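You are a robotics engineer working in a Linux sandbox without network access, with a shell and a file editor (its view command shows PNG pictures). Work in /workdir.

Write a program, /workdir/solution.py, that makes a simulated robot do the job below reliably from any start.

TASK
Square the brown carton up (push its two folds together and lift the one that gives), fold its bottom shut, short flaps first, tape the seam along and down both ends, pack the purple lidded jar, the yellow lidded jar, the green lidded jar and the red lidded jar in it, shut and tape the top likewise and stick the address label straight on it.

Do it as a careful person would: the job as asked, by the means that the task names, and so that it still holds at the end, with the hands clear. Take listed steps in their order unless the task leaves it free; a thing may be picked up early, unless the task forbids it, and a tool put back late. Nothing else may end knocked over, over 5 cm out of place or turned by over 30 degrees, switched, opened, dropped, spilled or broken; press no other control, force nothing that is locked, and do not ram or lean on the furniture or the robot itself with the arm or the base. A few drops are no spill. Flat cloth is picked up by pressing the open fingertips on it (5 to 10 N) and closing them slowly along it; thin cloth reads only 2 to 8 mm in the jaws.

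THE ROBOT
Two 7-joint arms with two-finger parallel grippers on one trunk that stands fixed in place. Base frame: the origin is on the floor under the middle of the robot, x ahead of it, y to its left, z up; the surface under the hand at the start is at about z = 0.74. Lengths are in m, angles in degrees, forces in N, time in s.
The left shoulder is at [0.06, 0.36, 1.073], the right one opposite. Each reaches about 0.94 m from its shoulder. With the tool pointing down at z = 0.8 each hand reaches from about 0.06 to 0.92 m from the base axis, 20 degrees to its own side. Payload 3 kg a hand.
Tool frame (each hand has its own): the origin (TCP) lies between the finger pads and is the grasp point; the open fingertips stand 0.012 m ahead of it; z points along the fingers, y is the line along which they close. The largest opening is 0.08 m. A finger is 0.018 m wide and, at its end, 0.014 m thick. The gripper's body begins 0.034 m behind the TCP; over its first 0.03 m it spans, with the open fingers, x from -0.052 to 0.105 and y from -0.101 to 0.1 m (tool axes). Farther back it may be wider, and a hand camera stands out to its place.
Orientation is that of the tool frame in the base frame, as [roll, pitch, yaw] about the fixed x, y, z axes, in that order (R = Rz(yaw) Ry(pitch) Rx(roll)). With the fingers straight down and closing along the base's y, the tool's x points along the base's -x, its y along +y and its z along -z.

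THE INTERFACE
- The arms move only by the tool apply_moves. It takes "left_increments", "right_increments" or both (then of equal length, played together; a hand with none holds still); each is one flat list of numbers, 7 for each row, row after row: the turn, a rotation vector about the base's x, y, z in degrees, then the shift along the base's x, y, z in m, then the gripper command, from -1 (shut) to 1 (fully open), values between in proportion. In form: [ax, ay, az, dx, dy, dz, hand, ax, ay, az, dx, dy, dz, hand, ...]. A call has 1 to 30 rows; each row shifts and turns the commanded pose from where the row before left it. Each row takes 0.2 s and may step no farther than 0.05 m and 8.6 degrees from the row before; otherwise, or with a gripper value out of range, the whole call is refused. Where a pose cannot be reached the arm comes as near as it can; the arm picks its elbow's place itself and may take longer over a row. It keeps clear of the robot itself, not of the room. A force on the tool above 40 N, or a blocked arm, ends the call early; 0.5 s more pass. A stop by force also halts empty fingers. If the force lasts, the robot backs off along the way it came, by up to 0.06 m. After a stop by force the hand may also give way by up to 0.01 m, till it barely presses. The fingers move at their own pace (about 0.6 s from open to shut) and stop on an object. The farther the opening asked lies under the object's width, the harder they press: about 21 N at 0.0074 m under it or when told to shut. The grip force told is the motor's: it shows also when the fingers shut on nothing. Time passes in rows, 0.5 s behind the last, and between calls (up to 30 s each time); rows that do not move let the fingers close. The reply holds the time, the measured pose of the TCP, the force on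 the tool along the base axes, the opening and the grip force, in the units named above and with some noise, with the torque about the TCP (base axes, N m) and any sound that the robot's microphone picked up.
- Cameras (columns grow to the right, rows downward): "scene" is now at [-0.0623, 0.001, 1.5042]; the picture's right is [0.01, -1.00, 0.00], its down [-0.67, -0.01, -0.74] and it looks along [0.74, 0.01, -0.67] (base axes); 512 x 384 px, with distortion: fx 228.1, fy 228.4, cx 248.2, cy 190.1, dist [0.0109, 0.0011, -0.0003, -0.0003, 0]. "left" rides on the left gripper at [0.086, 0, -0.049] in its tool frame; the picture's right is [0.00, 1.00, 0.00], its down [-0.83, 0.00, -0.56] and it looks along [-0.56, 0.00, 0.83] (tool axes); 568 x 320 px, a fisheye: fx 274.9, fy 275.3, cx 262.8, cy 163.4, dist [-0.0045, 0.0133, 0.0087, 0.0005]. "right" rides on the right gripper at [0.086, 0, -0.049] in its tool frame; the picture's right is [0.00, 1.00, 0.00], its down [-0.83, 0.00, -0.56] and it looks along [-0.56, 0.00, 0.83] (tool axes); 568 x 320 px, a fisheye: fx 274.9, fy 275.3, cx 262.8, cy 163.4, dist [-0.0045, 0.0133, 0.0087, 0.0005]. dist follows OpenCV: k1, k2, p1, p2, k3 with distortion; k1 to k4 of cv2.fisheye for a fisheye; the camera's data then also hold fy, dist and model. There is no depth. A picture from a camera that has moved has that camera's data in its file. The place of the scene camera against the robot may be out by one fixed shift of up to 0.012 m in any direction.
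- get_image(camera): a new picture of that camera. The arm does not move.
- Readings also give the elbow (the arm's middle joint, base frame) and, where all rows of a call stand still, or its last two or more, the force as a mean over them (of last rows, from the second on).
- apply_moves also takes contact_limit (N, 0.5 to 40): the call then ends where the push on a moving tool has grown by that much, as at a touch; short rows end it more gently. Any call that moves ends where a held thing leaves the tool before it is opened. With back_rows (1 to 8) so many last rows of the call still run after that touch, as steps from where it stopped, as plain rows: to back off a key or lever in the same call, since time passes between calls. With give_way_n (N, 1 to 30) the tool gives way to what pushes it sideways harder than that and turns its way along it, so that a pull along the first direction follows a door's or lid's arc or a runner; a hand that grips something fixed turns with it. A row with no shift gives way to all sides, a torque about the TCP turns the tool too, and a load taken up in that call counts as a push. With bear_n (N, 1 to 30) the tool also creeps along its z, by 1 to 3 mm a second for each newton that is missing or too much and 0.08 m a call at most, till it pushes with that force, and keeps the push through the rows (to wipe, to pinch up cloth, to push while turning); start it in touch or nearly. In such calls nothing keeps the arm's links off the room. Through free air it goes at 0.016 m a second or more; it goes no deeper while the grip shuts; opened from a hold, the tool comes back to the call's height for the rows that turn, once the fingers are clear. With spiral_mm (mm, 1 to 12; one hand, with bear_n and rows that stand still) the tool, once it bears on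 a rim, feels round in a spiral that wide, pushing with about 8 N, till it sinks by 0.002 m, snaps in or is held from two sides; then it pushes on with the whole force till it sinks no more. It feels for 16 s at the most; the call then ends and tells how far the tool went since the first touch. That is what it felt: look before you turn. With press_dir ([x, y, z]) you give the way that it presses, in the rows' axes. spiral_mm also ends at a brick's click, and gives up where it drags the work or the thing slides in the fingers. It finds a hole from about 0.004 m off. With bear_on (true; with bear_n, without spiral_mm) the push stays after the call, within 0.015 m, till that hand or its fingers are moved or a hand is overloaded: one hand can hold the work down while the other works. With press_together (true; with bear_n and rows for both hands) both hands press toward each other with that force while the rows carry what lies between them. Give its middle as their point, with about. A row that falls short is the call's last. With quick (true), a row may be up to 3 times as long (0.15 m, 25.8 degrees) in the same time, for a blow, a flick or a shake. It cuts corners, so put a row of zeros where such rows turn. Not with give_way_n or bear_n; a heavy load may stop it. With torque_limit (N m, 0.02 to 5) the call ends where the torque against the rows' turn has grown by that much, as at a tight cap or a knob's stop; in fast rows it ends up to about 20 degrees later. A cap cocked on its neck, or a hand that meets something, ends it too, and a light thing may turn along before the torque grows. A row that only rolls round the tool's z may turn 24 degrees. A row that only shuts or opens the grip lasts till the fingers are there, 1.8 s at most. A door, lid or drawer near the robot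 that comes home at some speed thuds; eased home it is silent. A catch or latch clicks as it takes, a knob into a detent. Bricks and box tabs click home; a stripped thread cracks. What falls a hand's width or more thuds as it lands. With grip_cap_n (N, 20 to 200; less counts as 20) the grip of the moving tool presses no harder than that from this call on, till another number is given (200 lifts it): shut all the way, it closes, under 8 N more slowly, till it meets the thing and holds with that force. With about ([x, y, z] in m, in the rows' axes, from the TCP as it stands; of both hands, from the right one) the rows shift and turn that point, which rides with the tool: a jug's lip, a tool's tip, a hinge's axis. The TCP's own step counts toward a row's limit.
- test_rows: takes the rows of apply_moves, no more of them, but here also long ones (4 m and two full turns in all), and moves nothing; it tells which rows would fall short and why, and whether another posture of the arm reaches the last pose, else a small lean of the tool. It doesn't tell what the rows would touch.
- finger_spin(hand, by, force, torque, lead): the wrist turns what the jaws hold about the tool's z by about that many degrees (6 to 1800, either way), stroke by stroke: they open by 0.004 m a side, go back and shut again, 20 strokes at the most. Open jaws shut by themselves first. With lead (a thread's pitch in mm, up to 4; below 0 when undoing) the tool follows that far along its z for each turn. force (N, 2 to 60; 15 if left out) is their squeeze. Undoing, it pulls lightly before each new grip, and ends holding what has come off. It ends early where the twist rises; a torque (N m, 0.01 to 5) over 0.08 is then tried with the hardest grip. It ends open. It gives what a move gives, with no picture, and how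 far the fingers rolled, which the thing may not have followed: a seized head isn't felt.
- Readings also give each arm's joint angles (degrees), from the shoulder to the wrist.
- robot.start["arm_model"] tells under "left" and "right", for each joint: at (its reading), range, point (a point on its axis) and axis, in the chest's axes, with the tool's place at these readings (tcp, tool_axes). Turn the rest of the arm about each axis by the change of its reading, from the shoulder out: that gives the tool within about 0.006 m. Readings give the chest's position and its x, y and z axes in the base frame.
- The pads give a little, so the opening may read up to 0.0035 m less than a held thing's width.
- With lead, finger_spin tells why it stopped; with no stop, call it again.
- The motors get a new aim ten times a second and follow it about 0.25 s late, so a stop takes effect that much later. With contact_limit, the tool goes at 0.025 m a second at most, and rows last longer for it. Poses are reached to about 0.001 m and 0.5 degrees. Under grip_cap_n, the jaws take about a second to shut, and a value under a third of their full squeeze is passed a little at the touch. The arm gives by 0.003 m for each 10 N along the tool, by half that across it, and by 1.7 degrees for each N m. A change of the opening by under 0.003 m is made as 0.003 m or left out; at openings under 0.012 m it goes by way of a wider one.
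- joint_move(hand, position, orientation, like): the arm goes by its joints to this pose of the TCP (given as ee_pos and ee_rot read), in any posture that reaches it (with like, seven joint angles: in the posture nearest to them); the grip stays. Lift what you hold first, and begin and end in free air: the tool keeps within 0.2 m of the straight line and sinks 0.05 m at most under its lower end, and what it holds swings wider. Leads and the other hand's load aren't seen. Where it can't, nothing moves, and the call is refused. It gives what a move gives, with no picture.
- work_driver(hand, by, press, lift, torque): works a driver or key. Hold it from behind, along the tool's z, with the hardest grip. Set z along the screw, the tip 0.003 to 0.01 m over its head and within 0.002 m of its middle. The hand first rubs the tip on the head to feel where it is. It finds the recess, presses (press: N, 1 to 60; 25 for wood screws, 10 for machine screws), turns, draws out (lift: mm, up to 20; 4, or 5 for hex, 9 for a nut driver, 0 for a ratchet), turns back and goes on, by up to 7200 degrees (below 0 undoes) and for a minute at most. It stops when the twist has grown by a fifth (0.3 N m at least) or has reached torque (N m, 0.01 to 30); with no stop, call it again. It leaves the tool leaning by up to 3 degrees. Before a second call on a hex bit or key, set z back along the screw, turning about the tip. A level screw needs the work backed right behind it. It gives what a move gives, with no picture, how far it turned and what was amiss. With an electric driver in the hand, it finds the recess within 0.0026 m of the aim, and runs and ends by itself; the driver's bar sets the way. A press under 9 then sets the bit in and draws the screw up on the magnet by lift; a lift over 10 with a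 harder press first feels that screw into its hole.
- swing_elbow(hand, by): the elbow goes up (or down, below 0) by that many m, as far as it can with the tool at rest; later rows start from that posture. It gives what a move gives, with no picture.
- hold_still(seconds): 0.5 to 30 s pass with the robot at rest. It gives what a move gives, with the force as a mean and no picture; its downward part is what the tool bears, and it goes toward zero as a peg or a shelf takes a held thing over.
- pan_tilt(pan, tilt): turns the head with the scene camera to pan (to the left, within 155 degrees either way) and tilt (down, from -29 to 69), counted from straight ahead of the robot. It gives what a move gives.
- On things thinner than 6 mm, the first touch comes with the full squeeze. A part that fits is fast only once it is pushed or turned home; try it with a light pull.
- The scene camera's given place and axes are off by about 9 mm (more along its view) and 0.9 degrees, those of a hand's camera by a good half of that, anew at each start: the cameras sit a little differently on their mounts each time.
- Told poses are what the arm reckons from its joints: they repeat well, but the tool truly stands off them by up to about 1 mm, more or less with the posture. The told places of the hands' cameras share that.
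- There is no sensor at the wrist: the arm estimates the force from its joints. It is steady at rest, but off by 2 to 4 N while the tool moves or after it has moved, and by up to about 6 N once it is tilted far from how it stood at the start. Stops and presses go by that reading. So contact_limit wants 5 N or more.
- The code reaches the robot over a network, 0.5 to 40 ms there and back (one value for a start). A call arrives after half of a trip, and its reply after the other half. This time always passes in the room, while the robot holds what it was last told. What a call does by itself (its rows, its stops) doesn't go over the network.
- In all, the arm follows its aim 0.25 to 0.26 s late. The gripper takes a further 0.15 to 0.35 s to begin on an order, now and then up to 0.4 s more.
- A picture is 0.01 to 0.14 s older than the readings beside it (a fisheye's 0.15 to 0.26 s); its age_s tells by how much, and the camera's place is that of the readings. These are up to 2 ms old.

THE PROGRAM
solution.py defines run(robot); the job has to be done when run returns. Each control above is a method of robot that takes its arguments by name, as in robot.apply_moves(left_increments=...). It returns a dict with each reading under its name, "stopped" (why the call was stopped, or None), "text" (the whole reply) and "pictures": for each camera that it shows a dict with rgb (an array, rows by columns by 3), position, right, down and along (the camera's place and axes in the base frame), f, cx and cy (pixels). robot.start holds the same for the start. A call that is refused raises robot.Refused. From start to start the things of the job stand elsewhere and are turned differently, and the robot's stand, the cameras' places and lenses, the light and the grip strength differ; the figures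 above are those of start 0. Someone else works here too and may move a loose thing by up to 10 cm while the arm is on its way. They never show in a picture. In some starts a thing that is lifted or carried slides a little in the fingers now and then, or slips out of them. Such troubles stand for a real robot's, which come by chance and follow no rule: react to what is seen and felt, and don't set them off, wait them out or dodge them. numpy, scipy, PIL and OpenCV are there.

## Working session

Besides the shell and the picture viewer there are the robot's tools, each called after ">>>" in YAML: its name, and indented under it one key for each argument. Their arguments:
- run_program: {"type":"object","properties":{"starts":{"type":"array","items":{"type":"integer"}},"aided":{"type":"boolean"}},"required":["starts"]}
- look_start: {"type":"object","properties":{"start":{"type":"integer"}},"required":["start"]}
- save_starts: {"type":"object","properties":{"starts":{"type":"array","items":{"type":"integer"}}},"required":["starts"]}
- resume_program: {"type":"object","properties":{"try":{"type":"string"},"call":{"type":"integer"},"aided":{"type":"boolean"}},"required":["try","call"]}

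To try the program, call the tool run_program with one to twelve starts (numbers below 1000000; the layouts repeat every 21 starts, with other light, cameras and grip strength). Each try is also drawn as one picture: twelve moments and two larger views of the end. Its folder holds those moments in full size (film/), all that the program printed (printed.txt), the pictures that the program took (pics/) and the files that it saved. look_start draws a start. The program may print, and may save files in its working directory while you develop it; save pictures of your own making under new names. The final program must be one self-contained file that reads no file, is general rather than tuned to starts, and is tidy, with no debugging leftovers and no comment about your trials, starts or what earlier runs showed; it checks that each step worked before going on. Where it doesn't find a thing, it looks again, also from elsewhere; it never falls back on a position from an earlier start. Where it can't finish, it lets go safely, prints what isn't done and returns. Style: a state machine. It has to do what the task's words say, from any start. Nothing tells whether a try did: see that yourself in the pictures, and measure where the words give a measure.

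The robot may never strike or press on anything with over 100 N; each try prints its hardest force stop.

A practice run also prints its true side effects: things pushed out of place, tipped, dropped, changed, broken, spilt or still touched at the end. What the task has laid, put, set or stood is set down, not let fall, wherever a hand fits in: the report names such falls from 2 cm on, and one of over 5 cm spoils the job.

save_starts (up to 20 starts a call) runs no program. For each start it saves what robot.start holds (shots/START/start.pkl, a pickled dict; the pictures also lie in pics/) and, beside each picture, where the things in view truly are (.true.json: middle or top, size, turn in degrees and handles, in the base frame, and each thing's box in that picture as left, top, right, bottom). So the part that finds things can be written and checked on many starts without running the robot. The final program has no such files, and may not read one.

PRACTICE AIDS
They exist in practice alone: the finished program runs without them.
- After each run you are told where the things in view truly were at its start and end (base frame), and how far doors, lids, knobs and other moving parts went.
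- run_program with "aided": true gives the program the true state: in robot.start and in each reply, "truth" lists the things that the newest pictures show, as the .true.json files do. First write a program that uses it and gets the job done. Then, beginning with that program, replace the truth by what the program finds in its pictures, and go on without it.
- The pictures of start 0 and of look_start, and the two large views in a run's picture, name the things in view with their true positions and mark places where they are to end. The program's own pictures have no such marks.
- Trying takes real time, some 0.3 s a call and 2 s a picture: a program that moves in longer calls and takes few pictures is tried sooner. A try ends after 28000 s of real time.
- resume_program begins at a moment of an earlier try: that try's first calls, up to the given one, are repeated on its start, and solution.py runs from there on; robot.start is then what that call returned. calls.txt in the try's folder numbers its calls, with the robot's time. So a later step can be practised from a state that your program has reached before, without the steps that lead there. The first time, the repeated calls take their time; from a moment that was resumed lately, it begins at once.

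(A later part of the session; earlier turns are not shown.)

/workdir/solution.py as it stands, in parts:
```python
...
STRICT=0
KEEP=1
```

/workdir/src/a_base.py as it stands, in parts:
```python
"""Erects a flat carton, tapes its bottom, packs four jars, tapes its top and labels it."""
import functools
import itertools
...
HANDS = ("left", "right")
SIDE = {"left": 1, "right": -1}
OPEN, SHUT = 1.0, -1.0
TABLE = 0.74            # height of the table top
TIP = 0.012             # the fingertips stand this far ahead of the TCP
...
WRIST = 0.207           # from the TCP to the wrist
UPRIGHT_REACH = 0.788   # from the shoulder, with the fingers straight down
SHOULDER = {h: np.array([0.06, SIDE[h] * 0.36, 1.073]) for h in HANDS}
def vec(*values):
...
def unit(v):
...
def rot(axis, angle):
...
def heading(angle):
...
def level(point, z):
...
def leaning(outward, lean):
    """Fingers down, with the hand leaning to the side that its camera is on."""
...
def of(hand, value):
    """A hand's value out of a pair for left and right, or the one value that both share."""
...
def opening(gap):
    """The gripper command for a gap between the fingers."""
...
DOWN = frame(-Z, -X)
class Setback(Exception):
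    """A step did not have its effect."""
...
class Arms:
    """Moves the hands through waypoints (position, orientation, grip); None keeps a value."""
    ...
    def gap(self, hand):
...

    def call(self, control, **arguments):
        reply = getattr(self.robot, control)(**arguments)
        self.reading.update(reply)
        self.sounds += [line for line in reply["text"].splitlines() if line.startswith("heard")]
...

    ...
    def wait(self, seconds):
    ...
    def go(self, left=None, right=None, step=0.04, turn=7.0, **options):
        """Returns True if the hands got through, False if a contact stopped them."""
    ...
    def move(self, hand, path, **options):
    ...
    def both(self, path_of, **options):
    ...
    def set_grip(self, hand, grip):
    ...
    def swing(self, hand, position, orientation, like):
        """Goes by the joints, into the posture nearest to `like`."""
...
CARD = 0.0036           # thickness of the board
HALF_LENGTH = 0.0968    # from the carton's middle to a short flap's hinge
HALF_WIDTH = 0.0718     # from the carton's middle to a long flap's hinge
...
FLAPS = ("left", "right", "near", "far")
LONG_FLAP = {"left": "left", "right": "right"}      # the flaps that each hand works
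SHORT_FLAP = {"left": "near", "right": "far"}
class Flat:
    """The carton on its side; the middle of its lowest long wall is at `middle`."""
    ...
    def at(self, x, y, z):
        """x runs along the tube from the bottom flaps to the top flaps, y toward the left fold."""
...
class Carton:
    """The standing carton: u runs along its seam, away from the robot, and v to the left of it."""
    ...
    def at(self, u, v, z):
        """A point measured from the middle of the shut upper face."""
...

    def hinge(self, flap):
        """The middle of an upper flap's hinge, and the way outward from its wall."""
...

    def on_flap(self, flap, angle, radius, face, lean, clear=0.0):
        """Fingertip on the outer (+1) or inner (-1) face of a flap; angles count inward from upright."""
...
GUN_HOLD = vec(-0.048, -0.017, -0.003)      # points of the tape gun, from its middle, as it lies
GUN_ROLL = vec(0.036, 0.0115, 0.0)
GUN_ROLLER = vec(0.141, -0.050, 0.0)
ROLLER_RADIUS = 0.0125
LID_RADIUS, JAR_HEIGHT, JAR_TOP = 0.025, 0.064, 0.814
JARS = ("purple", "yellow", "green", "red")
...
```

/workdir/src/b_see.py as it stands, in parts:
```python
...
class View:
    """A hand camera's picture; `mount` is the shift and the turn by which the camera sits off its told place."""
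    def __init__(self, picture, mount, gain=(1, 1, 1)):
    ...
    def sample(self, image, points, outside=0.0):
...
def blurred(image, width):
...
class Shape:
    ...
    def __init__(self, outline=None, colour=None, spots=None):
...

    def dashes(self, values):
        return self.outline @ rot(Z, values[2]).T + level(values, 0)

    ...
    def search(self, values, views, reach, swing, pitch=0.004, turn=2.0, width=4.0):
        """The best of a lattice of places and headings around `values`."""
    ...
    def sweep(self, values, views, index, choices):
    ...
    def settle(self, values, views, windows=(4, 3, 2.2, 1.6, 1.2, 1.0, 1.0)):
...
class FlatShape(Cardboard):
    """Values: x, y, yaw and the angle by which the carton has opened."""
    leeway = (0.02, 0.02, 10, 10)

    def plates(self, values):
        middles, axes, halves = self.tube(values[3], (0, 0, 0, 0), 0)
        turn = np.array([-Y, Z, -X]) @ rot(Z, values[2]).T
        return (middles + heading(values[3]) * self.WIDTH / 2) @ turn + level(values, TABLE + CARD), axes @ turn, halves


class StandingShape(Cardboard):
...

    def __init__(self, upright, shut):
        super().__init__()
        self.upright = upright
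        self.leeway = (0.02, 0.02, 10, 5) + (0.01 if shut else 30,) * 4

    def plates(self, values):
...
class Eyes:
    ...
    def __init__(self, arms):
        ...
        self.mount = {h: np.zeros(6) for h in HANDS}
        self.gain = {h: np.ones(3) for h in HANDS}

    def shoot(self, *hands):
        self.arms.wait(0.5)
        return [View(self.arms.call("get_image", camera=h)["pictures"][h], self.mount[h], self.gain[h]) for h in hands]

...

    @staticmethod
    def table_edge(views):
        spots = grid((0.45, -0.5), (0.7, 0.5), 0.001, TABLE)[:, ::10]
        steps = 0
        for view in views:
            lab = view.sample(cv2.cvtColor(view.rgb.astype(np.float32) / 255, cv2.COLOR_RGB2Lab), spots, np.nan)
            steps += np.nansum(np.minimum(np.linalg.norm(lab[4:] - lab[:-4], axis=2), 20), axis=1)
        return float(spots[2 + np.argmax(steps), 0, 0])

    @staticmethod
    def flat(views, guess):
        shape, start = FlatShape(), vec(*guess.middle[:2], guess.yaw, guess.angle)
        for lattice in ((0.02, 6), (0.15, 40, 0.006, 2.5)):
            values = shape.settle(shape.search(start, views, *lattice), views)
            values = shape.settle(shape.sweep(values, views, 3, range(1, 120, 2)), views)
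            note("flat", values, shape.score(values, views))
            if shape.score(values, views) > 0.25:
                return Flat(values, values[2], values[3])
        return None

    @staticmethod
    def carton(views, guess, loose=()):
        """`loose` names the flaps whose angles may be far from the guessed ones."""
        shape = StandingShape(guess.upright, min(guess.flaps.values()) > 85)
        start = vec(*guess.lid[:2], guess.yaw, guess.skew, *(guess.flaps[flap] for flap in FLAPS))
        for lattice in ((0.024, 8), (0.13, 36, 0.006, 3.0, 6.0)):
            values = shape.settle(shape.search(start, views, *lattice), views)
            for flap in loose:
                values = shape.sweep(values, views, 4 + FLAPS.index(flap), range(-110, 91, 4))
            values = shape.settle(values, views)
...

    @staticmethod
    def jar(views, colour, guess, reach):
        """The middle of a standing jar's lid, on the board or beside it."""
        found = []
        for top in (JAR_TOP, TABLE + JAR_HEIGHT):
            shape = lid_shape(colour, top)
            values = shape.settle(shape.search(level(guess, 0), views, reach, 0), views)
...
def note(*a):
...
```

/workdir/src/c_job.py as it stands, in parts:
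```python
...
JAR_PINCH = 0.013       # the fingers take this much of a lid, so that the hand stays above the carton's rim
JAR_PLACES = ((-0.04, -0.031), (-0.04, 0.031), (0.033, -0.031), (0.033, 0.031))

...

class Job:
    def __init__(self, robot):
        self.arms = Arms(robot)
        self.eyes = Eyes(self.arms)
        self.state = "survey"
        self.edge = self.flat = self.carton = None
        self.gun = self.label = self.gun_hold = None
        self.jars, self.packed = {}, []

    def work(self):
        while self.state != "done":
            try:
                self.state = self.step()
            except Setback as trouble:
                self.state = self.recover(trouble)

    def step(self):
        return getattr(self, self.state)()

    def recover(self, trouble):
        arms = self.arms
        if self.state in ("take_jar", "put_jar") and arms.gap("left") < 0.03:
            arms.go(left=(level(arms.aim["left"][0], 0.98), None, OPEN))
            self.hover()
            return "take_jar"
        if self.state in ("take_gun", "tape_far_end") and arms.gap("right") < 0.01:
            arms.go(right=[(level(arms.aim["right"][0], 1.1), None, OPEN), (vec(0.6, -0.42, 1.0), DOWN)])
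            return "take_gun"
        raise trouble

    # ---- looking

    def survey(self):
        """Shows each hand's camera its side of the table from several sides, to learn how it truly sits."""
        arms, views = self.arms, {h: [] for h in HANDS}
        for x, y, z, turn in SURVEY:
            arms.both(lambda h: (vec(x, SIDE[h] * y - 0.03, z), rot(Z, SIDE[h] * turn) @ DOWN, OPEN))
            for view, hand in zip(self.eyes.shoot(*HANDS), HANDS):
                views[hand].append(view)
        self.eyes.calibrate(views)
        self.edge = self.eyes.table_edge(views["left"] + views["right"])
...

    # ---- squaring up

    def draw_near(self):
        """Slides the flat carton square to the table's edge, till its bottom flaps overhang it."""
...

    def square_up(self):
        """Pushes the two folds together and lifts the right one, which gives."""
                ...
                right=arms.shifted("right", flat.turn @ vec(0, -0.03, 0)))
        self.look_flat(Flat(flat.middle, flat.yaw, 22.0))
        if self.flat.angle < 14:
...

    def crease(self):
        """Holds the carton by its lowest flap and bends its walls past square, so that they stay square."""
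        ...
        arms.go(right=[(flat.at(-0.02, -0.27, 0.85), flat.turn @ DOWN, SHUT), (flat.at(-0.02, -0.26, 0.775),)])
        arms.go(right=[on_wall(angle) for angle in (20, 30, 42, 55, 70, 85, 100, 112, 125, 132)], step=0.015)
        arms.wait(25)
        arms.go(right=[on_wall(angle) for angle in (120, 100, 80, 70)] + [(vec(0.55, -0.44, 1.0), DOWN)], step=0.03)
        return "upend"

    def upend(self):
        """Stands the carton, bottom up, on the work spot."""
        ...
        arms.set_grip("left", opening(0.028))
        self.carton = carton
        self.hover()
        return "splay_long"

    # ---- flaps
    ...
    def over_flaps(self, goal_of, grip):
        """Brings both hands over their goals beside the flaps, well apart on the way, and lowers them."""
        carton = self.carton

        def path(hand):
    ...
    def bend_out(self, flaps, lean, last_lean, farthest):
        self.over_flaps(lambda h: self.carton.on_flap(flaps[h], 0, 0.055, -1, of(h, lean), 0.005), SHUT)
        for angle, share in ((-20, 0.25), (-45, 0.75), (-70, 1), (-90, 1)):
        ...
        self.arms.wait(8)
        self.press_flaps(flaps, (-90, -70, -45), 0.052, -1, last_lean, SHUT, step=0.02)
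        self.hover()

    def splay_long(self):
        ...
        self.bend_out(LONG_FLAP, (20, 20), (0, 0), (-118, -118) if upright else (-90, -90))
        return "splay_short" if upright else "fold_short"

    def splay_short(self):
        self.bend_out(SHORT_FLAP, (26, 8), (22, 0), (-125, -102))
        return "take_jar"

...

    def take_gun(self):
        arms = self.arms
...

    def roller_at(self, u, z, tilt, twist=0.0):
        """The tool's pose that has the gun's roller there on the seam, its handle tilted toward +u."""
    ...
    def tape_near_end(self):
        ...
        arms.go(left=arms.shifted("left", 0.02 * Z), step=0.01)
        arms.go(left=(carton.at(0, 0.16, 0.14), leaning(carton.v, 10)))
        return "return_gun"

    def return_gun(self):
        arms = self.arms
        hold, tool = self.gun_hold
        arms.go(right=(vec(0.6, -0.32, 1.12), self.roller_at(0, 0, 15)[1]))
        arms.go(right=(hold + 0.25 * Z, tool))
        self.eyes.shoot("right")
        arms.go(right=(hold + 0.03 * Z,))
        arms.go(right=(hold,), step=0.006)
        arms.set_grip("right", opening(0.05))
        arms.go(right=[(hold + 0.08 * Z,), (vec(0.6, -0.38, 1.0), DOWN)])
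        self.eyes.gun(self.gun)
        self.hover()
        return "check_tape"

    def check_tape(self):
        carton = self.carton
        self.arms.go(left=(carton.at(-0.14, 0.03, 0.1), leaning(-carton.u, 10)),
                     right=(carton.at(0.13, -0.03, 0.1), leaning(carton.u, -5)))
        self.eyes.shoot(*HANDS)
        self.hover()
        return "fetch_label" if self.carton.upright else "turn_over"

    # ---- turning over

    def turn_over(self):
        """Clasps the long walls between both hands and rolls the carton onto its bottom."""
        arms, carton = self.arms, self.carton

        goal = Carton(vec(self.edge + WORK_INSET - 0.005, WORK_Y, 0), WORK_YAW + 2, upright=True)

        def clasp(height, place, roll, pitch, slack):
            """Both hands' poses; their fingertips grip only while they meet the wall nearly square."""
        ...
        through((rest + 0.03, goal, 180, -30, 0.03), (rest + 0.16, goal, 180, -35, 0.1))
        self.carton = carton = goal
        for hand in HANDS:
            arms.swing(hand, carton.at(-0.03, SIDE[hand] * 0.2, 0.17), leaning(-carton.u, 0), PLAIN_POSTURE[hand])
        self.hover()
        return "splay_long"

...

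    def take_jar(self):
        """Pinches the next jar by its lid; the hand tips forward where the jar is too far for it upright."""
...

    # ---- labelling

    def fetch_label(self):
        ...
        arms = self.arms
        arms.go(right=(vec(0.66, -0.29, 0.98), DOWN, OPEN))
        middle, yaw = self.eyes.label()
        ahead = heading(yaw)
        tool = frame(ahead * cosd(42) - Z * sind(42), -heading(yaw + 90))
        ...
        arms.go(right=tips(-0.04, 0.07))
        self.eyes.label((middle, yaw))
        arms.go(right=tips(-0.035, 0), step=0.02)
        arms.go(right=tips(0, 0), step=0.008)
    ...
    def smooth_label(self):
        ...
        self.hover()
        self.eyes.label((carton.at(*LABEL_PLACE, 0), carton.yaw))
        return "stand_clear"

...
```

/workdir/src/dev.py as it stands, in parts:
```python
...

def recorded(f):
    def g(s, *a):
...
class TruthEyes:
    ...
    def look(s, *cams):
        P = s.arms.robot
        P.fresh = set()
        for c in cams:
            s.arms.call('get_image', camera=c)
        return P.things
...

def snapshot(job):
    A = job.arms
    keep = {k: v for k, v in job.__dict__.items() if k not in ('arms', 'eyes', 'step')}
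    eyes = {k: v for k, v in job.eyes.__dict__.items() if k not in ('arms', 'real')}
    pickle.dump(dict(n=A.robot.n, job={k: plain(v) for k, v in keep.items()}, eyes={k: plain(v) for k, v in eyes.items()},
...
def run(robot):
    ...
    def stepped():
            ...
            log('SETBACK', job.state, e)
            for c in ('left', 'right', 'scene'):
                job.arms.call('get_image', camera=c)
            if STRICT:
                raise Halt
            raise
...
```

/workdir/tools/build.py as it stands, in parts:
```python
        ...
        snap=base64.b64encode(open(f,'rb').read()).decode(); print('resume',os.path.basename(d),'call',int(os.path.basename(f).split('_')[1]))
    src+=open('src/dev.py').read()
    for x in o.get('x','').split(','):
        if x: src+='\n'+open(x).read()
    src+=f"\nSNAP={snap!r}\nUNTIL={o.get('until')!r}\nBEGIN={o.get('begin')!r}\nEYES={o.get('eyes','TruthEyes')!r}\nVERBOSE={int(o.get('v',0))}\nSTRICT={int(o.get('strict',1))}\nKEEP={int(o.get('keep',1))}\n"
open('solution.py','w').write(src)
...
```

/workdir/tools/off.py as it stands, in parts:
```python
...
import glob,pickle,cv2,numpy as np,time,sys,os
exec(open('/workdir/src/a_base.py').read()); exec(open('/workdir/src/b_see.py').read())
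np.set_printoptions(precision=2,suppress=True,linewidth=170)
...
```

```bash
cd /workdir; python3 - <<'E'
s=open('src/b_see.py').read()
a=s.index('    @staticmethod\n    def flat('); b=s.index('    @staticmethod\n    def jar(')
s=s[:a]+'''    @staticmethod
    def flat(views, guess):
        shape, start = FlatShape(), vec(*guess.middle[:2], guess.yaw, guess.angle)
        values = shape.locate(start, views, 0.3)
        return None if values is None else Flat(values, values[2], values[3])

    @staticmethod
    def carton(views, guess):
        start = vec(*guess.lid[:2], guess.yaw, guess.skew, *(guess.flaps[flap] for flap in FLAPS))
        values = StandingShape(guess.upright).locate(start, views, 0.3)
        if values is None:
            return None
        if min(values[4:6]) > 66:
            values = StandingShape(guess.upright, 0.01).settle(vec(*values[:4], 90, 90, 90, 90), views)
        return Carton(values, values[2], guess.upright, values[3], dict(zip(FLAPS, values[4:])))

    @staticmethod
    def taped(views, carton, strip, facing):
        """The share of a line on the carton that lies under tape, which is redder than the card beside it."""
        line, leads = np.linspace(*strip, 16), []
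        for view in views:
            if (view.eye - line[0]) @ facing > 0.03:
                redness = np.log((view.rgb[..., 0] + 5.0) / (view.rgb[..., 2] + 5.0)).astype(np.float32)
                rows = view.sample(blurred(redness, 1.5), line + vec(-0.05, -0.008, 0.008, 0.05)[:, None, None] * carton.v)
                leads.append(rows[1:3].min(axis=0) - rows[[0, 3]].mean(axis=0))
        note("tape", 0, np.max(leads, axis=0))
        return np.mean(np.max(leads, axis=0) > 0.2)

'''+s[b:]
s=s.replace('''    def __init__(self, upright, shut):
        super().__init__()
        self.upright = upright
        self.leeway = (0.02, 0.02, 10, 5) + (0.01 if shut else 30,) * 4
''','''    def __init__(self, upright, flap_leeway=30):
        super().__init__()
        self.upright, self.leeway = upright, (0.02, 0.02, 10, 5) + (flap_leeway,) * 4

    def unfold(self, values, views):
        """The long flaps' angles, and the short ones' unless the long ones hide them."""
        for index in range(4, 8):
            if index < 6 or min(values[4:6]) < FOLDED:
                values = self.sweep(values, views, index, range(-110, 91, 4))
        return values
''')
s=s.replace('''    leeway = (0.02, 0.02, 10, 10)
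''','''    leeway = (0.02, 0.02, 10, 10)

    def unfold(self, values, views):
        return self.sweep(values, views, 3, range(1, 120, 2))
''')
s=s.replace('''    def dashes(self, values):
        middles, axes, halves = self.plates(values)''','''    def locate(self, start, views, least):
        """Looks near `start` first, and farther off unless the carton is plainly there."""
        found = []
        for lattice in ((0.024, 8), (0.15, 39, 0.006, 3.0, 6.0)):
            values = self.settle(self.search(start, views, *lattice), views)
            values = self.settle(self.unfold(values, views), views)
            found.append((self.score(values, views), values))
            note("card", values, found[-1][0])
            if found[-1][0] > least and np.linalg.norm((values - start)[:2]) < 0.02 and abs(values[2] - start[2]) < 7:
                break
        score, values = max(found, key=lambda pair: pair[0])
        return values if score > least else None

    def dashes(self, values):
        middles, axes, halves = self.plates(values)''')
open('src/b_see.py','w').write(s)
s=open('src/a_base.py').read()
s=s.replace("GUN_ROLL = vec(0.036, 0.0115, 0.0)","GUN_ROLL = vec(0.035, 0.011, 0.0)").replace('''LONG_FLAP = {''','''SPLAYED, FOLDED = -40, 25     # flaps that rest beyond these angles count as bent out or in
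LONG_FLAP = {''',1)
open('src/a_base.py','w').write(s)
E
sed -i 's/ if k in loose//; s/,loose)$/)/' tmp/v8.py; python3 tmp/v8.py 0.01 carton 58s2 58s3 | cut -c1-120 | awk 'NR%1==0' | grep -E "^58| (129|189|198|398|456|465|504|188|197) "
cat > tmp/v10.py <<'E'
import sys; sys.path.insert(0,'/workdir/tools')
import off; from off import *
off.note=lambda *a: print('   ',np.round(a[2],2)) if a[0]=='tape' else 0
for r,L in (('58s2',((189,190,194),(456,457,461))),('58s3',((188,189,193),))):
    d=rundir(r); R=recs(d,0,20); E=Eyes(None)
    for h in HANDS: E.calibrate(h,[View(x['pic'],np.zeros(6)) for x in R if x['cam']==h])
    V=lambda n:[View(x['pic'],E.mount[x['cam']],E.gain[x['cam']]) for x in recs(d,n,n+1)]
    for f,a,b in L:
        c=[c for c in cases(d,'carton') if c['first']==f][0]['out']; print(r,f)
        E.taped(V(a),c,(c.at(-0.09,0,0),c.at(0.09,0,0)),Z); E.taped(V(b),c,(c.at(-0.09,0,0),c.at(0.09,0,0)),Z)
        for s in (-1,1): E.taped(V(b),c,(c.at(s*0.0986,0,-0.005),c.at(s*0.0986,0,-0.08)),s*c.u)
E
python3 tmp/v10.py
```

```text
58s2 {'left': array([0.97, 1.02, 1.03]), 'right': array([1.05, 0.99, 0.94])}
   129 carton [ -1.   -0.4  -0.5   0.   -0.8  -0.8 -10.  -10.6] [[0.37]] 0.8s
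   189 carton [-1.1 -0.5 -0.  -0.3 -0.3 -0.3  0.   0. ] [[0.4]] 0.8s
   198 carton [-1.  -0.5 -0.1 -0.1 -0.3 -0.3  0.   0. ] [[0.41]] 0.9s
   398 carton [-1.1 -0.8 -0.2  0.3 -0.8 -0.2 -1.1 -2. ] [[0.4]] 0.8s
   456 carton [-0.6 -0.7  0.4  0.2 -0.3 -0.3  0.   0. ] [[0.41]] 0.9s
   465 carton [-0.6 -0.9  0.4 -0.1 -0.3 -0.3  0.   0. ] [[0.43]] 0.9s
   504 carton [-1.  -0.9  0.3  0.1 -0.2 -0.3  0.1  0.1] [[0.4]] 0.9s
58s3 {'left': array([1.01, 1.01, 0.97]), 'right': array([1.06, 0.99, 0.92])}
   129 carton [-0.6 -0.4 -0.2  0.2 -0.7 -0.2 -7.7 -7. ] [[0.47]] 0.8s
   188 carton [-0.3 -0.7  0.5 -0.1 -0.3 -0.3  0.   0. ] [[0.46]] 0.9s
   197 carton [-0.5 -0.6  0.4 -0.2 -0.3 -0.3  0.   0. ] [[0.45]] 0.9s
58s2 189
    [0.49 0.53 0.54 0.57 0.56 0.55 0.59 0.6  0.59 0.58 0.59 0.59 0.61 0.61 0.62 0.6 ]
    [0.26 0.44 0.5  0.63 0.68 0.69 0.68 0.68 0.68 0.67 0.66 0.7  0.67 0.64 0.64 0.58]
    [1.13 1.04 1.08 1.05 1.03 1.07 1.02 1.05 1.04 1.04 0.94 0.39 0.05 0.02 0.   0.01]
    [ 0.78  0.76  0.74  0.7   0.69  0.7   0.73  0.7   0.7   0.7   0.56  0.17  0.03  0.01  0.   -0.02]
58s2 456
    [0.6  0.59 0.58 0.56 0.56 0.6  0.59 0.6  0.59 0.61 0.61 0.6  0.62 0.61 0.63 0.6 ]
    [0.24 0.4  0.47 0.68 0.68 0.7  0.69 0.68 0.66 0.66 0.63 0.64 0.63 0.61 0.64 0.53]
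    [1.07 1.05 1.12 1.04 1.05 1.05 1.07 1.07 1.01 0.99 0.97 0.98 0.98 0.98 0.92 0.97]
    [0.76 0.79 0.75 0.74 0.72 0.72 0.72 0.67 0.71 0.7  0.7  0.75 0.77 0.81 0.79 0.79]
58s3 188
    [0.63 0.63 0.63 0.63 0.66 0.63 0.61 0.62 0.62 0.62 0.62 0.61 0.63 0.63 0.63 0.6 ]
    [0.24 0.61 0.62 0.63 0.68 0.68 0.68 0.67 0.67 0.68 0.65 0.67 0.67 0.64 0.61 0.71]
    [1.11 1.06 1.02 0.98 1.03 1.02 1.03 1.05 1.04 1.   0.96 0.44 0.06 0.02 0.01 0.  ]
    [ 0.75  0.71  0.7   0.68  0.71  0.73  0.71  0.7   0.69  0.7   0.52  0.17  0.01 -0.01 -0.   -0.  ]
```

```bash
cd /workdir; cp -r src tmp/src_058; python3 - <<'E'
s=open('src/c_job.py').read()
def rep(a,b,n=1):
    global s
    assert s.count(a)>=1,a
    s=s.replace(a,b) if n==0 else s.replace(a,b,n)
def between(a,b,new):
    global s
    i=s.index(a); j=s.index(b,i); s=s[:i]+new+s[j:]
rep('JAR_PLACES = ((-0.04, -0.031), (-0.04, 0.031), (0.033, -0.031), (0.033, 0.031))','JAR_PLACES = dict(zip(JARS, ((-0.04, -0.031), (-0.04, 0.031), (0.033, -0.031), (0.033, 0.031))))')
between('class Job:','    # ---- squaring up','''class Job:
    """The state machine: each state is a method that does one step and names the next state."""

    def __init__(self, robot):
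        self.arms = Arms(robot)
        self.eyes = Eyes(self.arms)
        self.state, self.visits = "survey", collections.Counter()
        self.edge = self.flat = self.carton = None
        self.gun_home = self.in_hand = self.jar_foot = None
        self.gun_astray = self.taped = self.labelled = False
        self.packed = []

    def work(self):
        while self.state != "done":
            try:
                self.state = self.step()
            except Setback as trouble:
                print(f"Setback in {self.state}: {trouble}")
                self.state = "done" if self.state == "give_up" else "recover"

    def step(self):
        stage = (self.state, self.carton is not None and self.carton.upright, len(self.packed))
        self.visits[stage] += 1
        if self.visits[stage] > (25 if self.state == "take_stock" else 6):
            return "give_up"
        return getattr(self, self.state)()

    def recover(self):
        """Goes on with what a hand still holds, or else clears the hands and looks at how things stand."""
        arms = self.arms
        if self.in_hand == "gun" and arms.holds("right", HANDLE):
            return "return_gun"
        if self.in_hand in JARS and arms.holds("left", 2 * LID_RADIUS):
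            arms.go(left=(level(arms.aim["left"][0], 0.96),), step=0.015)
            return "put_jar"
        self.in_hand = None
        self.withdraw()
        return "take_stock" if self.carton else "size_up" if self.edge else "survey"

    def withdraw(self):
        arms = self.arms
        arms.both(lambda h: [(None, None, min(OPEN, opening(arms.gap(h) + 0.012)))] * 4)
        for hand in HANDS:
            position, tool = arms.aim[hand]
            clear = position - 0.04 * tool[:, 2]
            arms.move(hand, [(clear,), (level(clear, max(clear[2], OVERHEAD)),)], step=0.02)
        for hand in HANDS:
            arms.swing(hand, vec(0.52, SIDE[hand] * 0.3, OVERHEAD), DOWN, PLAIN_POSTURE[hand])

    def give_up(self):
        upright = self.carton is not None and self.carton.upright
        steps = {"squaring the carton up": self.carton is not None,
                 "shutting and taping the bottom": upright or self.taped,
                 **{f"packing the {colour} jar": colour in self.packed for colour in JARS},
                 "shutting and taping the top": upright and self.taped,
                 "putting the tape gun back": not self.gun_astray,
                 "sticking the label on": self.labelled}
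        print("Not done: " + "; ".join(step for step, done in steps.items() if not done))
        self.withdraw()
        return "done"

    # ---- looking

    def survey(self):
        """Shows each hand's camera its side of the table from several sides, to learn how it truly sits."""
        arms, views = self.arms, {h: [] for h in HANDS}
        for x, y, z, turn in SURVEY:
            arms.both(lambda h: (vec(x, SIDE[h] * y - 0.03, z), rot(Z, SIDE[h] * turn) @ DOWN, OPEN))
            for view, hand in zip(self.eyes.shoot(*HANDS), HANDS):
                views[hand].append(view)
        if not all(self.eyes.calibrate(hand, views[hand]) for hand in HANDS):
            raise Setback("the pictures of the table do not agree")
        self.edge = self.eyes.table_edge(views["left"] + views["right"])
        self.flat = Flat(vec(self.edge + 0.17, 0.01, 0), 0.0)
        return "size_up"

    def find(self, name, finder, *viewpoints):
        """Looks from one viewpoint after the other, each the poses of one or both hands, till the thing is seen."""
        arms = self.arms
        for poses in viewpoints:
            arms.go(**{h: [(level(arms.aim[h][0], max(position[2], arms.aim[h][0][2])),), (position, tool, OPEN)]
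                       for h, (position, tool) in poses.items()})
            found = finder(self.eyes.shoot(*poses))
            if found is not None:
                return found
        raise Setback(f"the {name} is not to be seen")

    def size_up(self):
        """Looks at the lying carton and names the step that is due."""
        guess = self.flat
        self.flat = flat = self.find(
            "flat carton", lambda views: self.eyes.flat(views, guess),
            *({h: (guess.at(-0.04, SIDE[h] * 0.13 - 0.06, z), leaning(heading(SIDE[h] * turn), 0)) for h in HANDS}
              for z, turn in ((0.97, 110), (1.08, 130))))
        if np.linalg.norm(flat.middle - self.at_edge().middle) > 0.015 or abs(flat.yaw) > 5:
            return "draw_near"
        return "square_up" if flat.angle < 14 else "crease"

    def hover(self):
        """Raises both hands beside the standing carton, their cameras toward it, and finds it."""
        for _ in range(3):
            guess = self.carton
            self.carton = self.find(
                "carton", lambda views: self.eyes.carton(views, guess),
                *({h: (guess.at(-0.03, SIDE[h] * aside, z), leaning(SIDE[h] * guess.v, lean)) for h in HANDS}
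                  for aside, z, lean in ((0.09, 0.14, 5), (0.14, 0.22, 0))))
            if np.linalg.norm(self.carton.lid - guess.lid) < 0.03:
                break
        return self.carton

    def take_stock(self):
        """Looks at the standing carton and names the step that is due."""
        carton = self.hover()
        long, short = ([carton.flaps[flap] for flap in pair.values()] for pair in (LONG_FLAP, SHORT_FLAP))
        if self.gun_astray:
            return "take_gun"
        if self.taped:
            return "fetch_label" if carton.upright else "turn_over"
        if carton.upright and len(self.packed) < len(JARS):
            if max(long + short) > SPLAYED:
                return "splay_long" if max(long) > SPLAYED else "splay_short"
            self.packed = [colour for colour in JARS if self.eyes.in_carton(self.eyes.latest, colour, carton) is not None]
            if len(self.packed) < len(JARS):
                return "take_jar"
        if min(long) > FOLDED:
            return "check_tape" if min(long) > 85 else "hold_shut"
        if min(short) > FOLDED:
            return "fold_long"
        if max(long) > SPLAYED:
            return "splay_long"
        return "raise_short" if min(short) < -FOLDED else "fold_short"

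    def expect(self, flaps, angle):
        self.carton.flaps.update(dict.fromkeys(flaps.values(), angle))
        return "take_stock"

''')
between('    def draw_near','    def square_up','''    def at_edge(self):
        return Flat(vec(self.edge + 0.06, 0, 0), 0.0)

    def draw_near(self):
        """Slides the flat carton square to the table's edge, till its bottom flaps overhang it."""
        arms, flat, goal, spot = self.arms, self.flat, self.at_edge(), (-0.01, -0.085)
        arms.go(left=(vec(0.6, 0.25, 0.97),), right=[(flat.at(*spot, 0.85), flat.turn @ DOWN, OPEN), (flat.at(*spot, 0.775),)])
        arms.go(right=(flat.at(*spot, 0.758),), step=0.005)
        arms.go(right=(goal.at(*spot, 0.758), DOWN), step=0.015, turn=3)
        self.flat = goal
        return "size_up"

''')
between('        self.look_flat(Flat(flat.middle, flat.yaw, 22.0))','    def crease','''        flat.angle = 22.0
        return "size_up"

''')
rep('''        arms.go(right=[on_wall(angle) for angle in (20, 30, 42, 55, 70, 85, 100, 112, 125, 132)], step=0.015)
        arms.wait(25)
        arms.go(right=[on_wall(angle) for angle in (120, 100, 80, 70)] + [(vec(0.55, -0.44, 1.0), DOWN)], step=0.03)
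''','''        arms.go(right=[on_wall(angle) for angle in (20, 30, 42, 55, 70, 85, 100, 112, 125, 132)], step=0.015)
        arms.wait(25)
        arms.go(right=[on_wall(angle) for angle in (120, 100, 80, 70)] + [(vec(0.55, -0.44, 1.0), DOWN)], step=0.03)
        flat.angle = 84.0
        self.eyes.flat(self.eyes.shoot("right"), flat)
''')
rep('''        self.carton = carton
        self.hover()
        return "splay_long"
''','''        self.carton = carton
        return "take_stock"
''')
rep('''        self.over_flaps(lambda h: self.carton.on_flap(flaps[h], 0, 0.055, -1, of(h, lean), 0.005), SHUT)''',
'''        carton = self.carton
        self.over_flaps(lambda h: carton.on_flap(flaps[h], max(0, carton.flaps[flaps[h]]), 0.055, -1, of(h, lean), 0.005), SHUT)''')
rep('''-1, last_lean, SHUT, step=0.02)
        self.hover()
''','''-1, last_lean, SHUT, step=0.02)
''')
rep('''        return "splay_short" if upright else "fold_short"''','''        return self.expect(LONG_FLAP, -70 if upright else -52)''')
rep('''(-125, -102))
        return "take_jar"''','''(-125, -102))
        return self.expect(SHORT_FLAP, -65)''')
rep('''        self.hover()
        return "fold_short"''','''        return self.expect(SHORT_FLAP, 6)''')
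rep('''        self.hover()
        return "fold_long"''','''        return self.expect(SHORT_FLAP, 55)''')
rep('''        self.hover()
        return "hold_shut"''','''        return self.expect(LONG_FLAP, 45)''')
between('    def take_gun','    def roller_at','''    def find_gun(self):
        return self.find("tape gun", lambda views: self.eyes.gun(views, vec(0.78, -0.38, 0), 0.27),
                         *({"right": (vec(x, y, z), rot(Z, turn) @ DOWN)}
                           for x, y, z, turn in ((0.6, -0.42, 1.0, 0), (0.66, -0.45, 1.08, 40))))

    @staticmethod
    def on_handle(middle, yaw):
        return level(middle, TABLE + 0.029) + rot(Z, yaw) @ GUN_HOLD, rot(Z, yaw) @ rot(Y, -GUN_DROOP) @ DOWN

    def take_gun(self):
        arms, gun = self.arms, self.find_gun()
        for _ in range(3):
            hold, tool = self.on_handle(*gun)
            arms.go(right=(hold + 0.1 * Z, tool, opening(0.05)))
            gun = self.eyes.gun(self.eyes.shoot("right"), gun[0], 0.16) or self.find_gun()
            if np.linalg.norm(self.on_handle(*gun)[0] - hold) < 0.01:
                break
        hold, tool = self.on_handle(*gun)
        arms.go(right=(hold + 0.05 * Z, tool))
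        if not arms.go(right=(hold,), step=0.015, contact_limit=10):
            raise Setback("the fingers have met something above the handle")
        arms.set_grip("right", SHUT)
        if not arms.holds("right", HANDLE):
            raise Setback("the handle is not between the fingers")
        fetched_back = self.gun_astray
        self.gun_home = self.gun_home if fetched_back else gun
        self.in_hand, self.gun_astray = "gun", True
        arms.go(right=(hold + 0.25 * Z,), step=0.02)
        return "return_gun" if fetched_back else "tape_far_end"

''')
rep('''        arms.go(left=(carton.at(0, 0.16, 0.14), leaning(carton.v, 10)))
        return "return_gun"''','''        arms.go(left=(carton.at(0, 0.16, 0.14), leaning(carton.v, 10)))
        carton.flaps = dict.fromkeys(FLAPS, 90.0)
        return "return_gun"''')
between('    def return_gun','    # ---- turning over','''    def return_gun(self):
        arms = self.arms
        hold, tool = self.on_handle(*self.gun_home)
        if arms.aim["right"][1][2, 2] > -0.7:
            arms.go(right=(vec(0.6, -0.32, 1.12), self.roller_at(0, 0, 15)[1]))
        arms.go(right=[(hold + 0.25 * Z, tool), (hold + 0.03 * Z,)])
        arms.go(right=(hold,), step=0.006)
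        arms.set_grip("right", opening(0.05))
        self.in_hand = None
        arms.go(right=(hold + 0.08 * Z,))
        middle, yaw = self.find_gun()
        self.gun_astray = np.linalg.norm(middle - self.gun_home[0]) > 0.035 or abs(yaw - self.gun_home[1]) > 20
        return "take_stock"

    def check_tape(self):
        """The tape has to lie along the whole seam and down both end walls."""
        carton, eyes = self.carton, self.eyes
        shares = [eyes.taped(eyes.latest, carton, (carton.at(-0.09, 0, 0), carton.at(0.09, 0, 0)), Z)]
        self.arms.go(left=(carton.at(-0.14, 0.03, 0.1), leaning(-carton.u, 10)),
                     right=(carton.at(0.13, -0.03, 0.1), leaning(carton.u, -5)))
        views = eyes.shoot(*HANDS)
        for end in (-1, 1):
            u = end * (HALF_LENGTH + CARD / 2)
            shares.append(eyes.taped(views, carton, (carton.at(u, 0, -0.008), carton.at(u, 0, -0.042)), end * carton.u))
        self.taped = min(shares) > 0.9
        if self.taped:
            return "take_stock"
        self.hover()
        return "hold_shut"

''')
rep('''        self.carton = carton = goal
''','''        self.carton, self.taped = goal, False
''')
rep('''            arms.swing(hand, carton.at(-0.03, SIDE[hand] * 0.2, 0.17), leaning(-carton.u, 0), PLAIN_POSTURE[hand])
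        self.hover()
        return "splay_long"''','''            arms.swing(hand, goal.at(-0.03, SIDE[hand] * 0.2, 0.17), leaning(-goal.u, 0), PLAIN_POSTURE[hand])
        return "take_stock"''')
between('    def take_jar','    # ---- labelling','''    def find_jar(self, colour):
        return self.find(f"{colour} jar", lambda views: self.eyes.jar(views, colour, vec(0.78, 0.24, 0), 0.25),
                         *({"left": (vec(x, y, z), rot(Z, turn) @ DOWN)}
                           for x, y, z, turn in ((0.68, 0.24, 0.98, 0), (0.7, 0.3, 1.06, -50), (0.66, 0.1, 1.06, 0))))

    @staticmethod
    def on_lid(lid):
        """The hand tips forward where the jar is too far for it upright."""
        away = level(lid - SHOULDER["left"], 0)
        tip = math.degrees(math.asin(np.clip((np.linalg.norm(away) - UPRIGHT_REACH) / WRIST, 0, 0.6)))
        return lid + (TIP - JAR_PINCH) * Z, leaning(-unit(away), tip)

    def take_jar(self):
        arms, colour = self.arms, next(colour for colour in JARS if colour not in self.packed)
        arms.go(right=(vec(0.55, -0.33, 1.0), DOWN))
        lid = self.find_jar(colour)
        for _ in range(3):
            hold, tool = self.on_lid(lid)
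            arms.go(left=(hold + 0.06 * Z, tool, opening(0.068)))
            lid = self.eyes.jar(self.eyes.shoot("left"), colour, lid, 0.12)
            if lid is None:
                lid = self.find_jar(colour)
            elif np.linalg.norm(self.on_lid(lid)[0] - hold) < 0.012:
                break
        hold, tool = self.on_lid(lid)
        arms.go(left=(hold + 0.025 * Z, tool), step=0.015)
        if not arms.go(left=(hold,), step=0.005, contact_limit=8):
            raise Setback("the fingers have met something above the lid")
        arms.set_grip("left", SHUT)
        if not arms.holds("left", 2 * LID_RADIUS):
            raise Setback("the lid is not between the fingers")
        self.in_hand, self.jar_foot = colour, tool.T @ (lid - JAR_HEIGHT * Z - hold)
        arms.go(left=(hold + 0.03 * Z,), step=0.01)
        arms.go(left=(level(hold + 0.03 * unit(SHOULDER["left"] - hold), 0.96),), step=0.025)
        return "put_jar"

    def put_jar(self):
        arms, carton = self.arms, self.carton
        u, v = JAR_PLACES[self.in_hand]
        tool = leaning(-np.sign(v) * carton.v, 0)
        place = level(carton.at(u, v, 0), TABLE + 2 * CARD) - tool @ self.jar_foot
        arms.go(left=(level(place, 0.96), tool), step=0.025)
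        arms.go(left=(place + 0.03 * Z,), step=0.015)
        arms.go(left=(place + 0.012 * Z,), step=0.006)
        arms.go(left=(place,), step=0.003)
        arms.set_grip("left", opening(0.06))
        self.in_hand = None
        arms.go(left=(place + 0.05 * Z,), step=0.01)
        arms.go(left=[(level(place, 0.96),), (carton.at(-0.03, 0.06, 0.14), DOWN)])
        return "take_stock"

''')
rep('''        arms.go(right=(vec(0.66, -0.29, 0.98), DOWN, OPEN))
        middle, yaw = self.eyes.label()
''','''        middle, yaw = self.find("label", lambda views: self.eyes.label(views, vec(0.82, -0.29, FEEDER_TOP), 0, 0.15, 40),
                                *({"right": (vec(0.66, y, z), DOWN)} for y, z in ((-0.29, 0.98), (-0.36, 1.06))))
''')
rep('''        self.eyes.label((middle, yaw))
''','''        seen = self.eyes.label(self.eyes.shoot("right"), middle, yaw, 0.012, 4)
        if seen is None:
            raise Setback("the label is no longer where it was")
        middle = seen[0]
''')
rep('''        self.eyes.label((carton.at(*LABEL_PLACE, 0), carton.yaw))
''','''        self.labelled = self.eyes.label(self.eyes.latest, carton.at(*LABEL_PLACE, 0), carton.yaw, 0.03, 16) is not None
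''')
open('src/c_job.py','w').write(s)

s=open('src/b_see.py').read()
rep('''        self.gain = {h: np.ones(3) for h in HANDS}
''','''        self.gain = {h: np.ones(3) for h in HANDS}
        self.latest = []
''')
rep('''        return [View(self.arms.call("get_image", camera=h)["pictures"][h], self.mount[h], self.gain[h]) for h in hands]''',
'''        self.latest = [View(self.arms.call("get_image", camera=h)["pictures"][h], self.mount[h], self.gain[h]) for h in hands]
        return self.latest''')
rep('''    def jar(views, colour, guess, reach):
        """The middle of a standing jar's lid, on the board or beside it."""
        found = []
        for top in (JAR_TOP, TABLE + JAR_HEIGHT):
            shape = lid_shape(colour, top)''','''    def jar(views, colour, guess, reach, floors=(BOARD_TOP, TABLE)):
        """The middle of a standing jar's lid."""
        found = []
        for top in np.add(floors, JAR_HEIGHT):
            shape = lid_shape(colour, top)''')
rep('''    @staticmethod
    def gun(''','''    def in_carton(self, views, colour, carton):
        """The middle of the jar's lid, if the jar stands in the carton; one camera at least can see it there."""
        for view in views:
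            lid = self.jar([view], colour, carton.lid, 0.08, (TABLE + 2 * CARD,))
            if lid is not None and carton.contains(lid):
                return lid
        return None

    @staticmethod
    def gun(''')
open('src/b_see.py','w').write(s)

s=open('src/a_base.py').read()
rep('import functools','import collections\nimport functools')
rep('''    def call(self, control, **arguments):
        reply = getattr(self.robot, control)(**arguments)
''','''    def holds(self, hand, width):
        return self.grip[hand] == SHUT and -0.005 < self.gap(hand) - width < 0.012

    def call(self, control, **arguments):
        try:
            reply = getattr(self.robot, control)(**arguments)
        except self.robot.Refused as refusal:
            raise Setback(str(refusal)) from refusal
''')
rep('''    def hinge(self, flap):''','''    def contains(self, point):
        return abs((point - self.lid) @ self.u) < HALF_LENGTH and abs((point - self.lid) @ self.v) < HALF_WIDTH

    def hinge(self, flap):''')
rep("LID_RADIUS, JAR_HEIGHT, JAR_TOP = 0.025, 0.064, 0.814","HANDLE = 0.022          # the width of the gun's handle\nLID_RADIUS, JAR_HEIGHT = 0.025, 0.064\nBOARD_TOP, FEEDER_TOP = TABLE + 0.01, TABLE + 0.075")
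open('src/a_base.py','w').write(s)

s=open('src/dev.py').read()
i=s.index('def recorded(f)'); j=s.index('def snapshot(job)')
s=s[:i]+'''NOTES = []


def note(*a):
    NOTES.append(a)


def true_carton(T, guess):
    walls = ['brown carton', 'brown carton back wall', 'brown carton left wall', 'brown carton right wall']
    f, k, l, r = (vec(*T[n]['centre']) for n in walls)
    mid = (f + k + l + r) / 4
    u = unit(level(r - l, 0)); u *= np.sign(u @ guess.u)
    return mid, math.degrees(math.atan2(u[1], u[0]))


class LogEyes(Eyes):
    """logs what is found, and how far from the truth where there is one"""

    def report(s, method, args, out):
        P = s.arms.robot
        scores = [np.round(np.ravel(n[2]), 2).tolist() if n[0] != 'tape' else round(float(np.min(n[2])), 2) for n in NOTES]
        NOTES.clear()
        T = {k: v for k, v in P.things.items() if k in P.fresh}
        text, err = str(out), ''
        try:
            if out is not None and method == 'flat':
                text = f'{r1(out.middle[:2] * 1000, None)} yaw {out.yaw:.1f} angle {out.angle:.0f}'
                t = T['brown carton']; err = r1([*(out.middle - t['centre'])[:2] * 1000, out.yaw - t['yaw'] - 90])
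            if out is not None and method == 'carton':
                text = f'{r1(out.lid[:2] * 1000, None)} yaw {out.yaw:.1f} skew {out.skew:.1f} {r1(out.flaps.values(), None)}'
                mid, yaw = true_carton(T, out); err = r1([*(out.lid - mid)[:2] * 1000, out.yaw - yaw])
            if out is not None and method == 'jar':
                text = f'{args[1]} {r1(out * 1000, None)}'
                err = r1((out - T[args[1] + ' lidded jar']['centre'] - 0.032 * Z) * 1000)
            if out is not None and method in ('gun', 'label'):
                text = f'{r1(out[0][:2] * 1000, None)} yaw {out[1]:.1f}'
                t = T['red tape gun' if method == 'gun' else 'address label']
                err = r1([*(out[0] - t['centre'])[:2] * 1000, (out[1] - t['yaw'] + 45) % 90 - 45])
        except KeyError:
            pass
        if not (method == 'jar' and len(args) > 4 and out is None):
            log(f'   {method.upper()} {text} score {scores}'.replace(', ', ','), f'ERR {err}'.replace(', ', ',') if err else '')
        if KEEP and method != 'taped':
            pickle.dump(dict(method=method, args=[plain(x) for x in args[1:]], first=P.n - len(s.latest) + 1, last=P.n, out=plain(out),
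                             state=P.job.state, things=T, mount=s.mount, gain=s.gain), open(f'case_{P.n:04d}_{len(T) and method or method}.pkl', 'wb'))
        return out

    def shoot(s, *hands):
        s.arms.robot.fresh = set()
        return Eyes.shoot(s, *hands)

    def calibrate(s, hand, views):
        ok = Eyes.calibrate(s, hand, views)
        log('   MOUNT', hand, r1(s.mount[hand][:3] * 1000), r1(np.degrees(s.mount[hand][3:]), 2), r1(s.gain[hand], 2), ok)
        return ok


for _m in ('flat', 'carton', 'jar', 'gun', 'label', 'taped'):
    def _f(s, *a, _m=_m):
        f = Eyes.__dict__[_m]
        return s.report(_m, a, f.__func__(*a) if isinstance(f, staticmethod) else f(s, *a))
    setattr(LogEyes, _m, _f)


'''+s[j:]
s=s.replace("if k not in ('arms', 'real')}","if k not in ('arms', 'latest')}")
s=s.replace('''            if STRICT:
                raise Halt''','''            T = P.things
            log('   TRUTH', {k: (t.get('centre'), t.get('yaw'), t.get('tilt')) for k, t in T.items() if k in P.fresh and 'tilt' in t})
            if STRICT:
                raise Halt''').replace('''            for c in ('left', 'right', 'scene'):
                job.arms.call''','''            P.fresh = set()
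            for c in ('left', 'right', 'scene'):
                job.arms.call''')
open('src/dev.py','w').write(s)
E
sed -i "s/'eyes','TruthEyes'/'eyes','LogEyes'/" tools/build.py; python3 tools/build.py strict=0; python3 -m pyflakes solution.py 2>/dev/null | head
```

```text
(no output)
```

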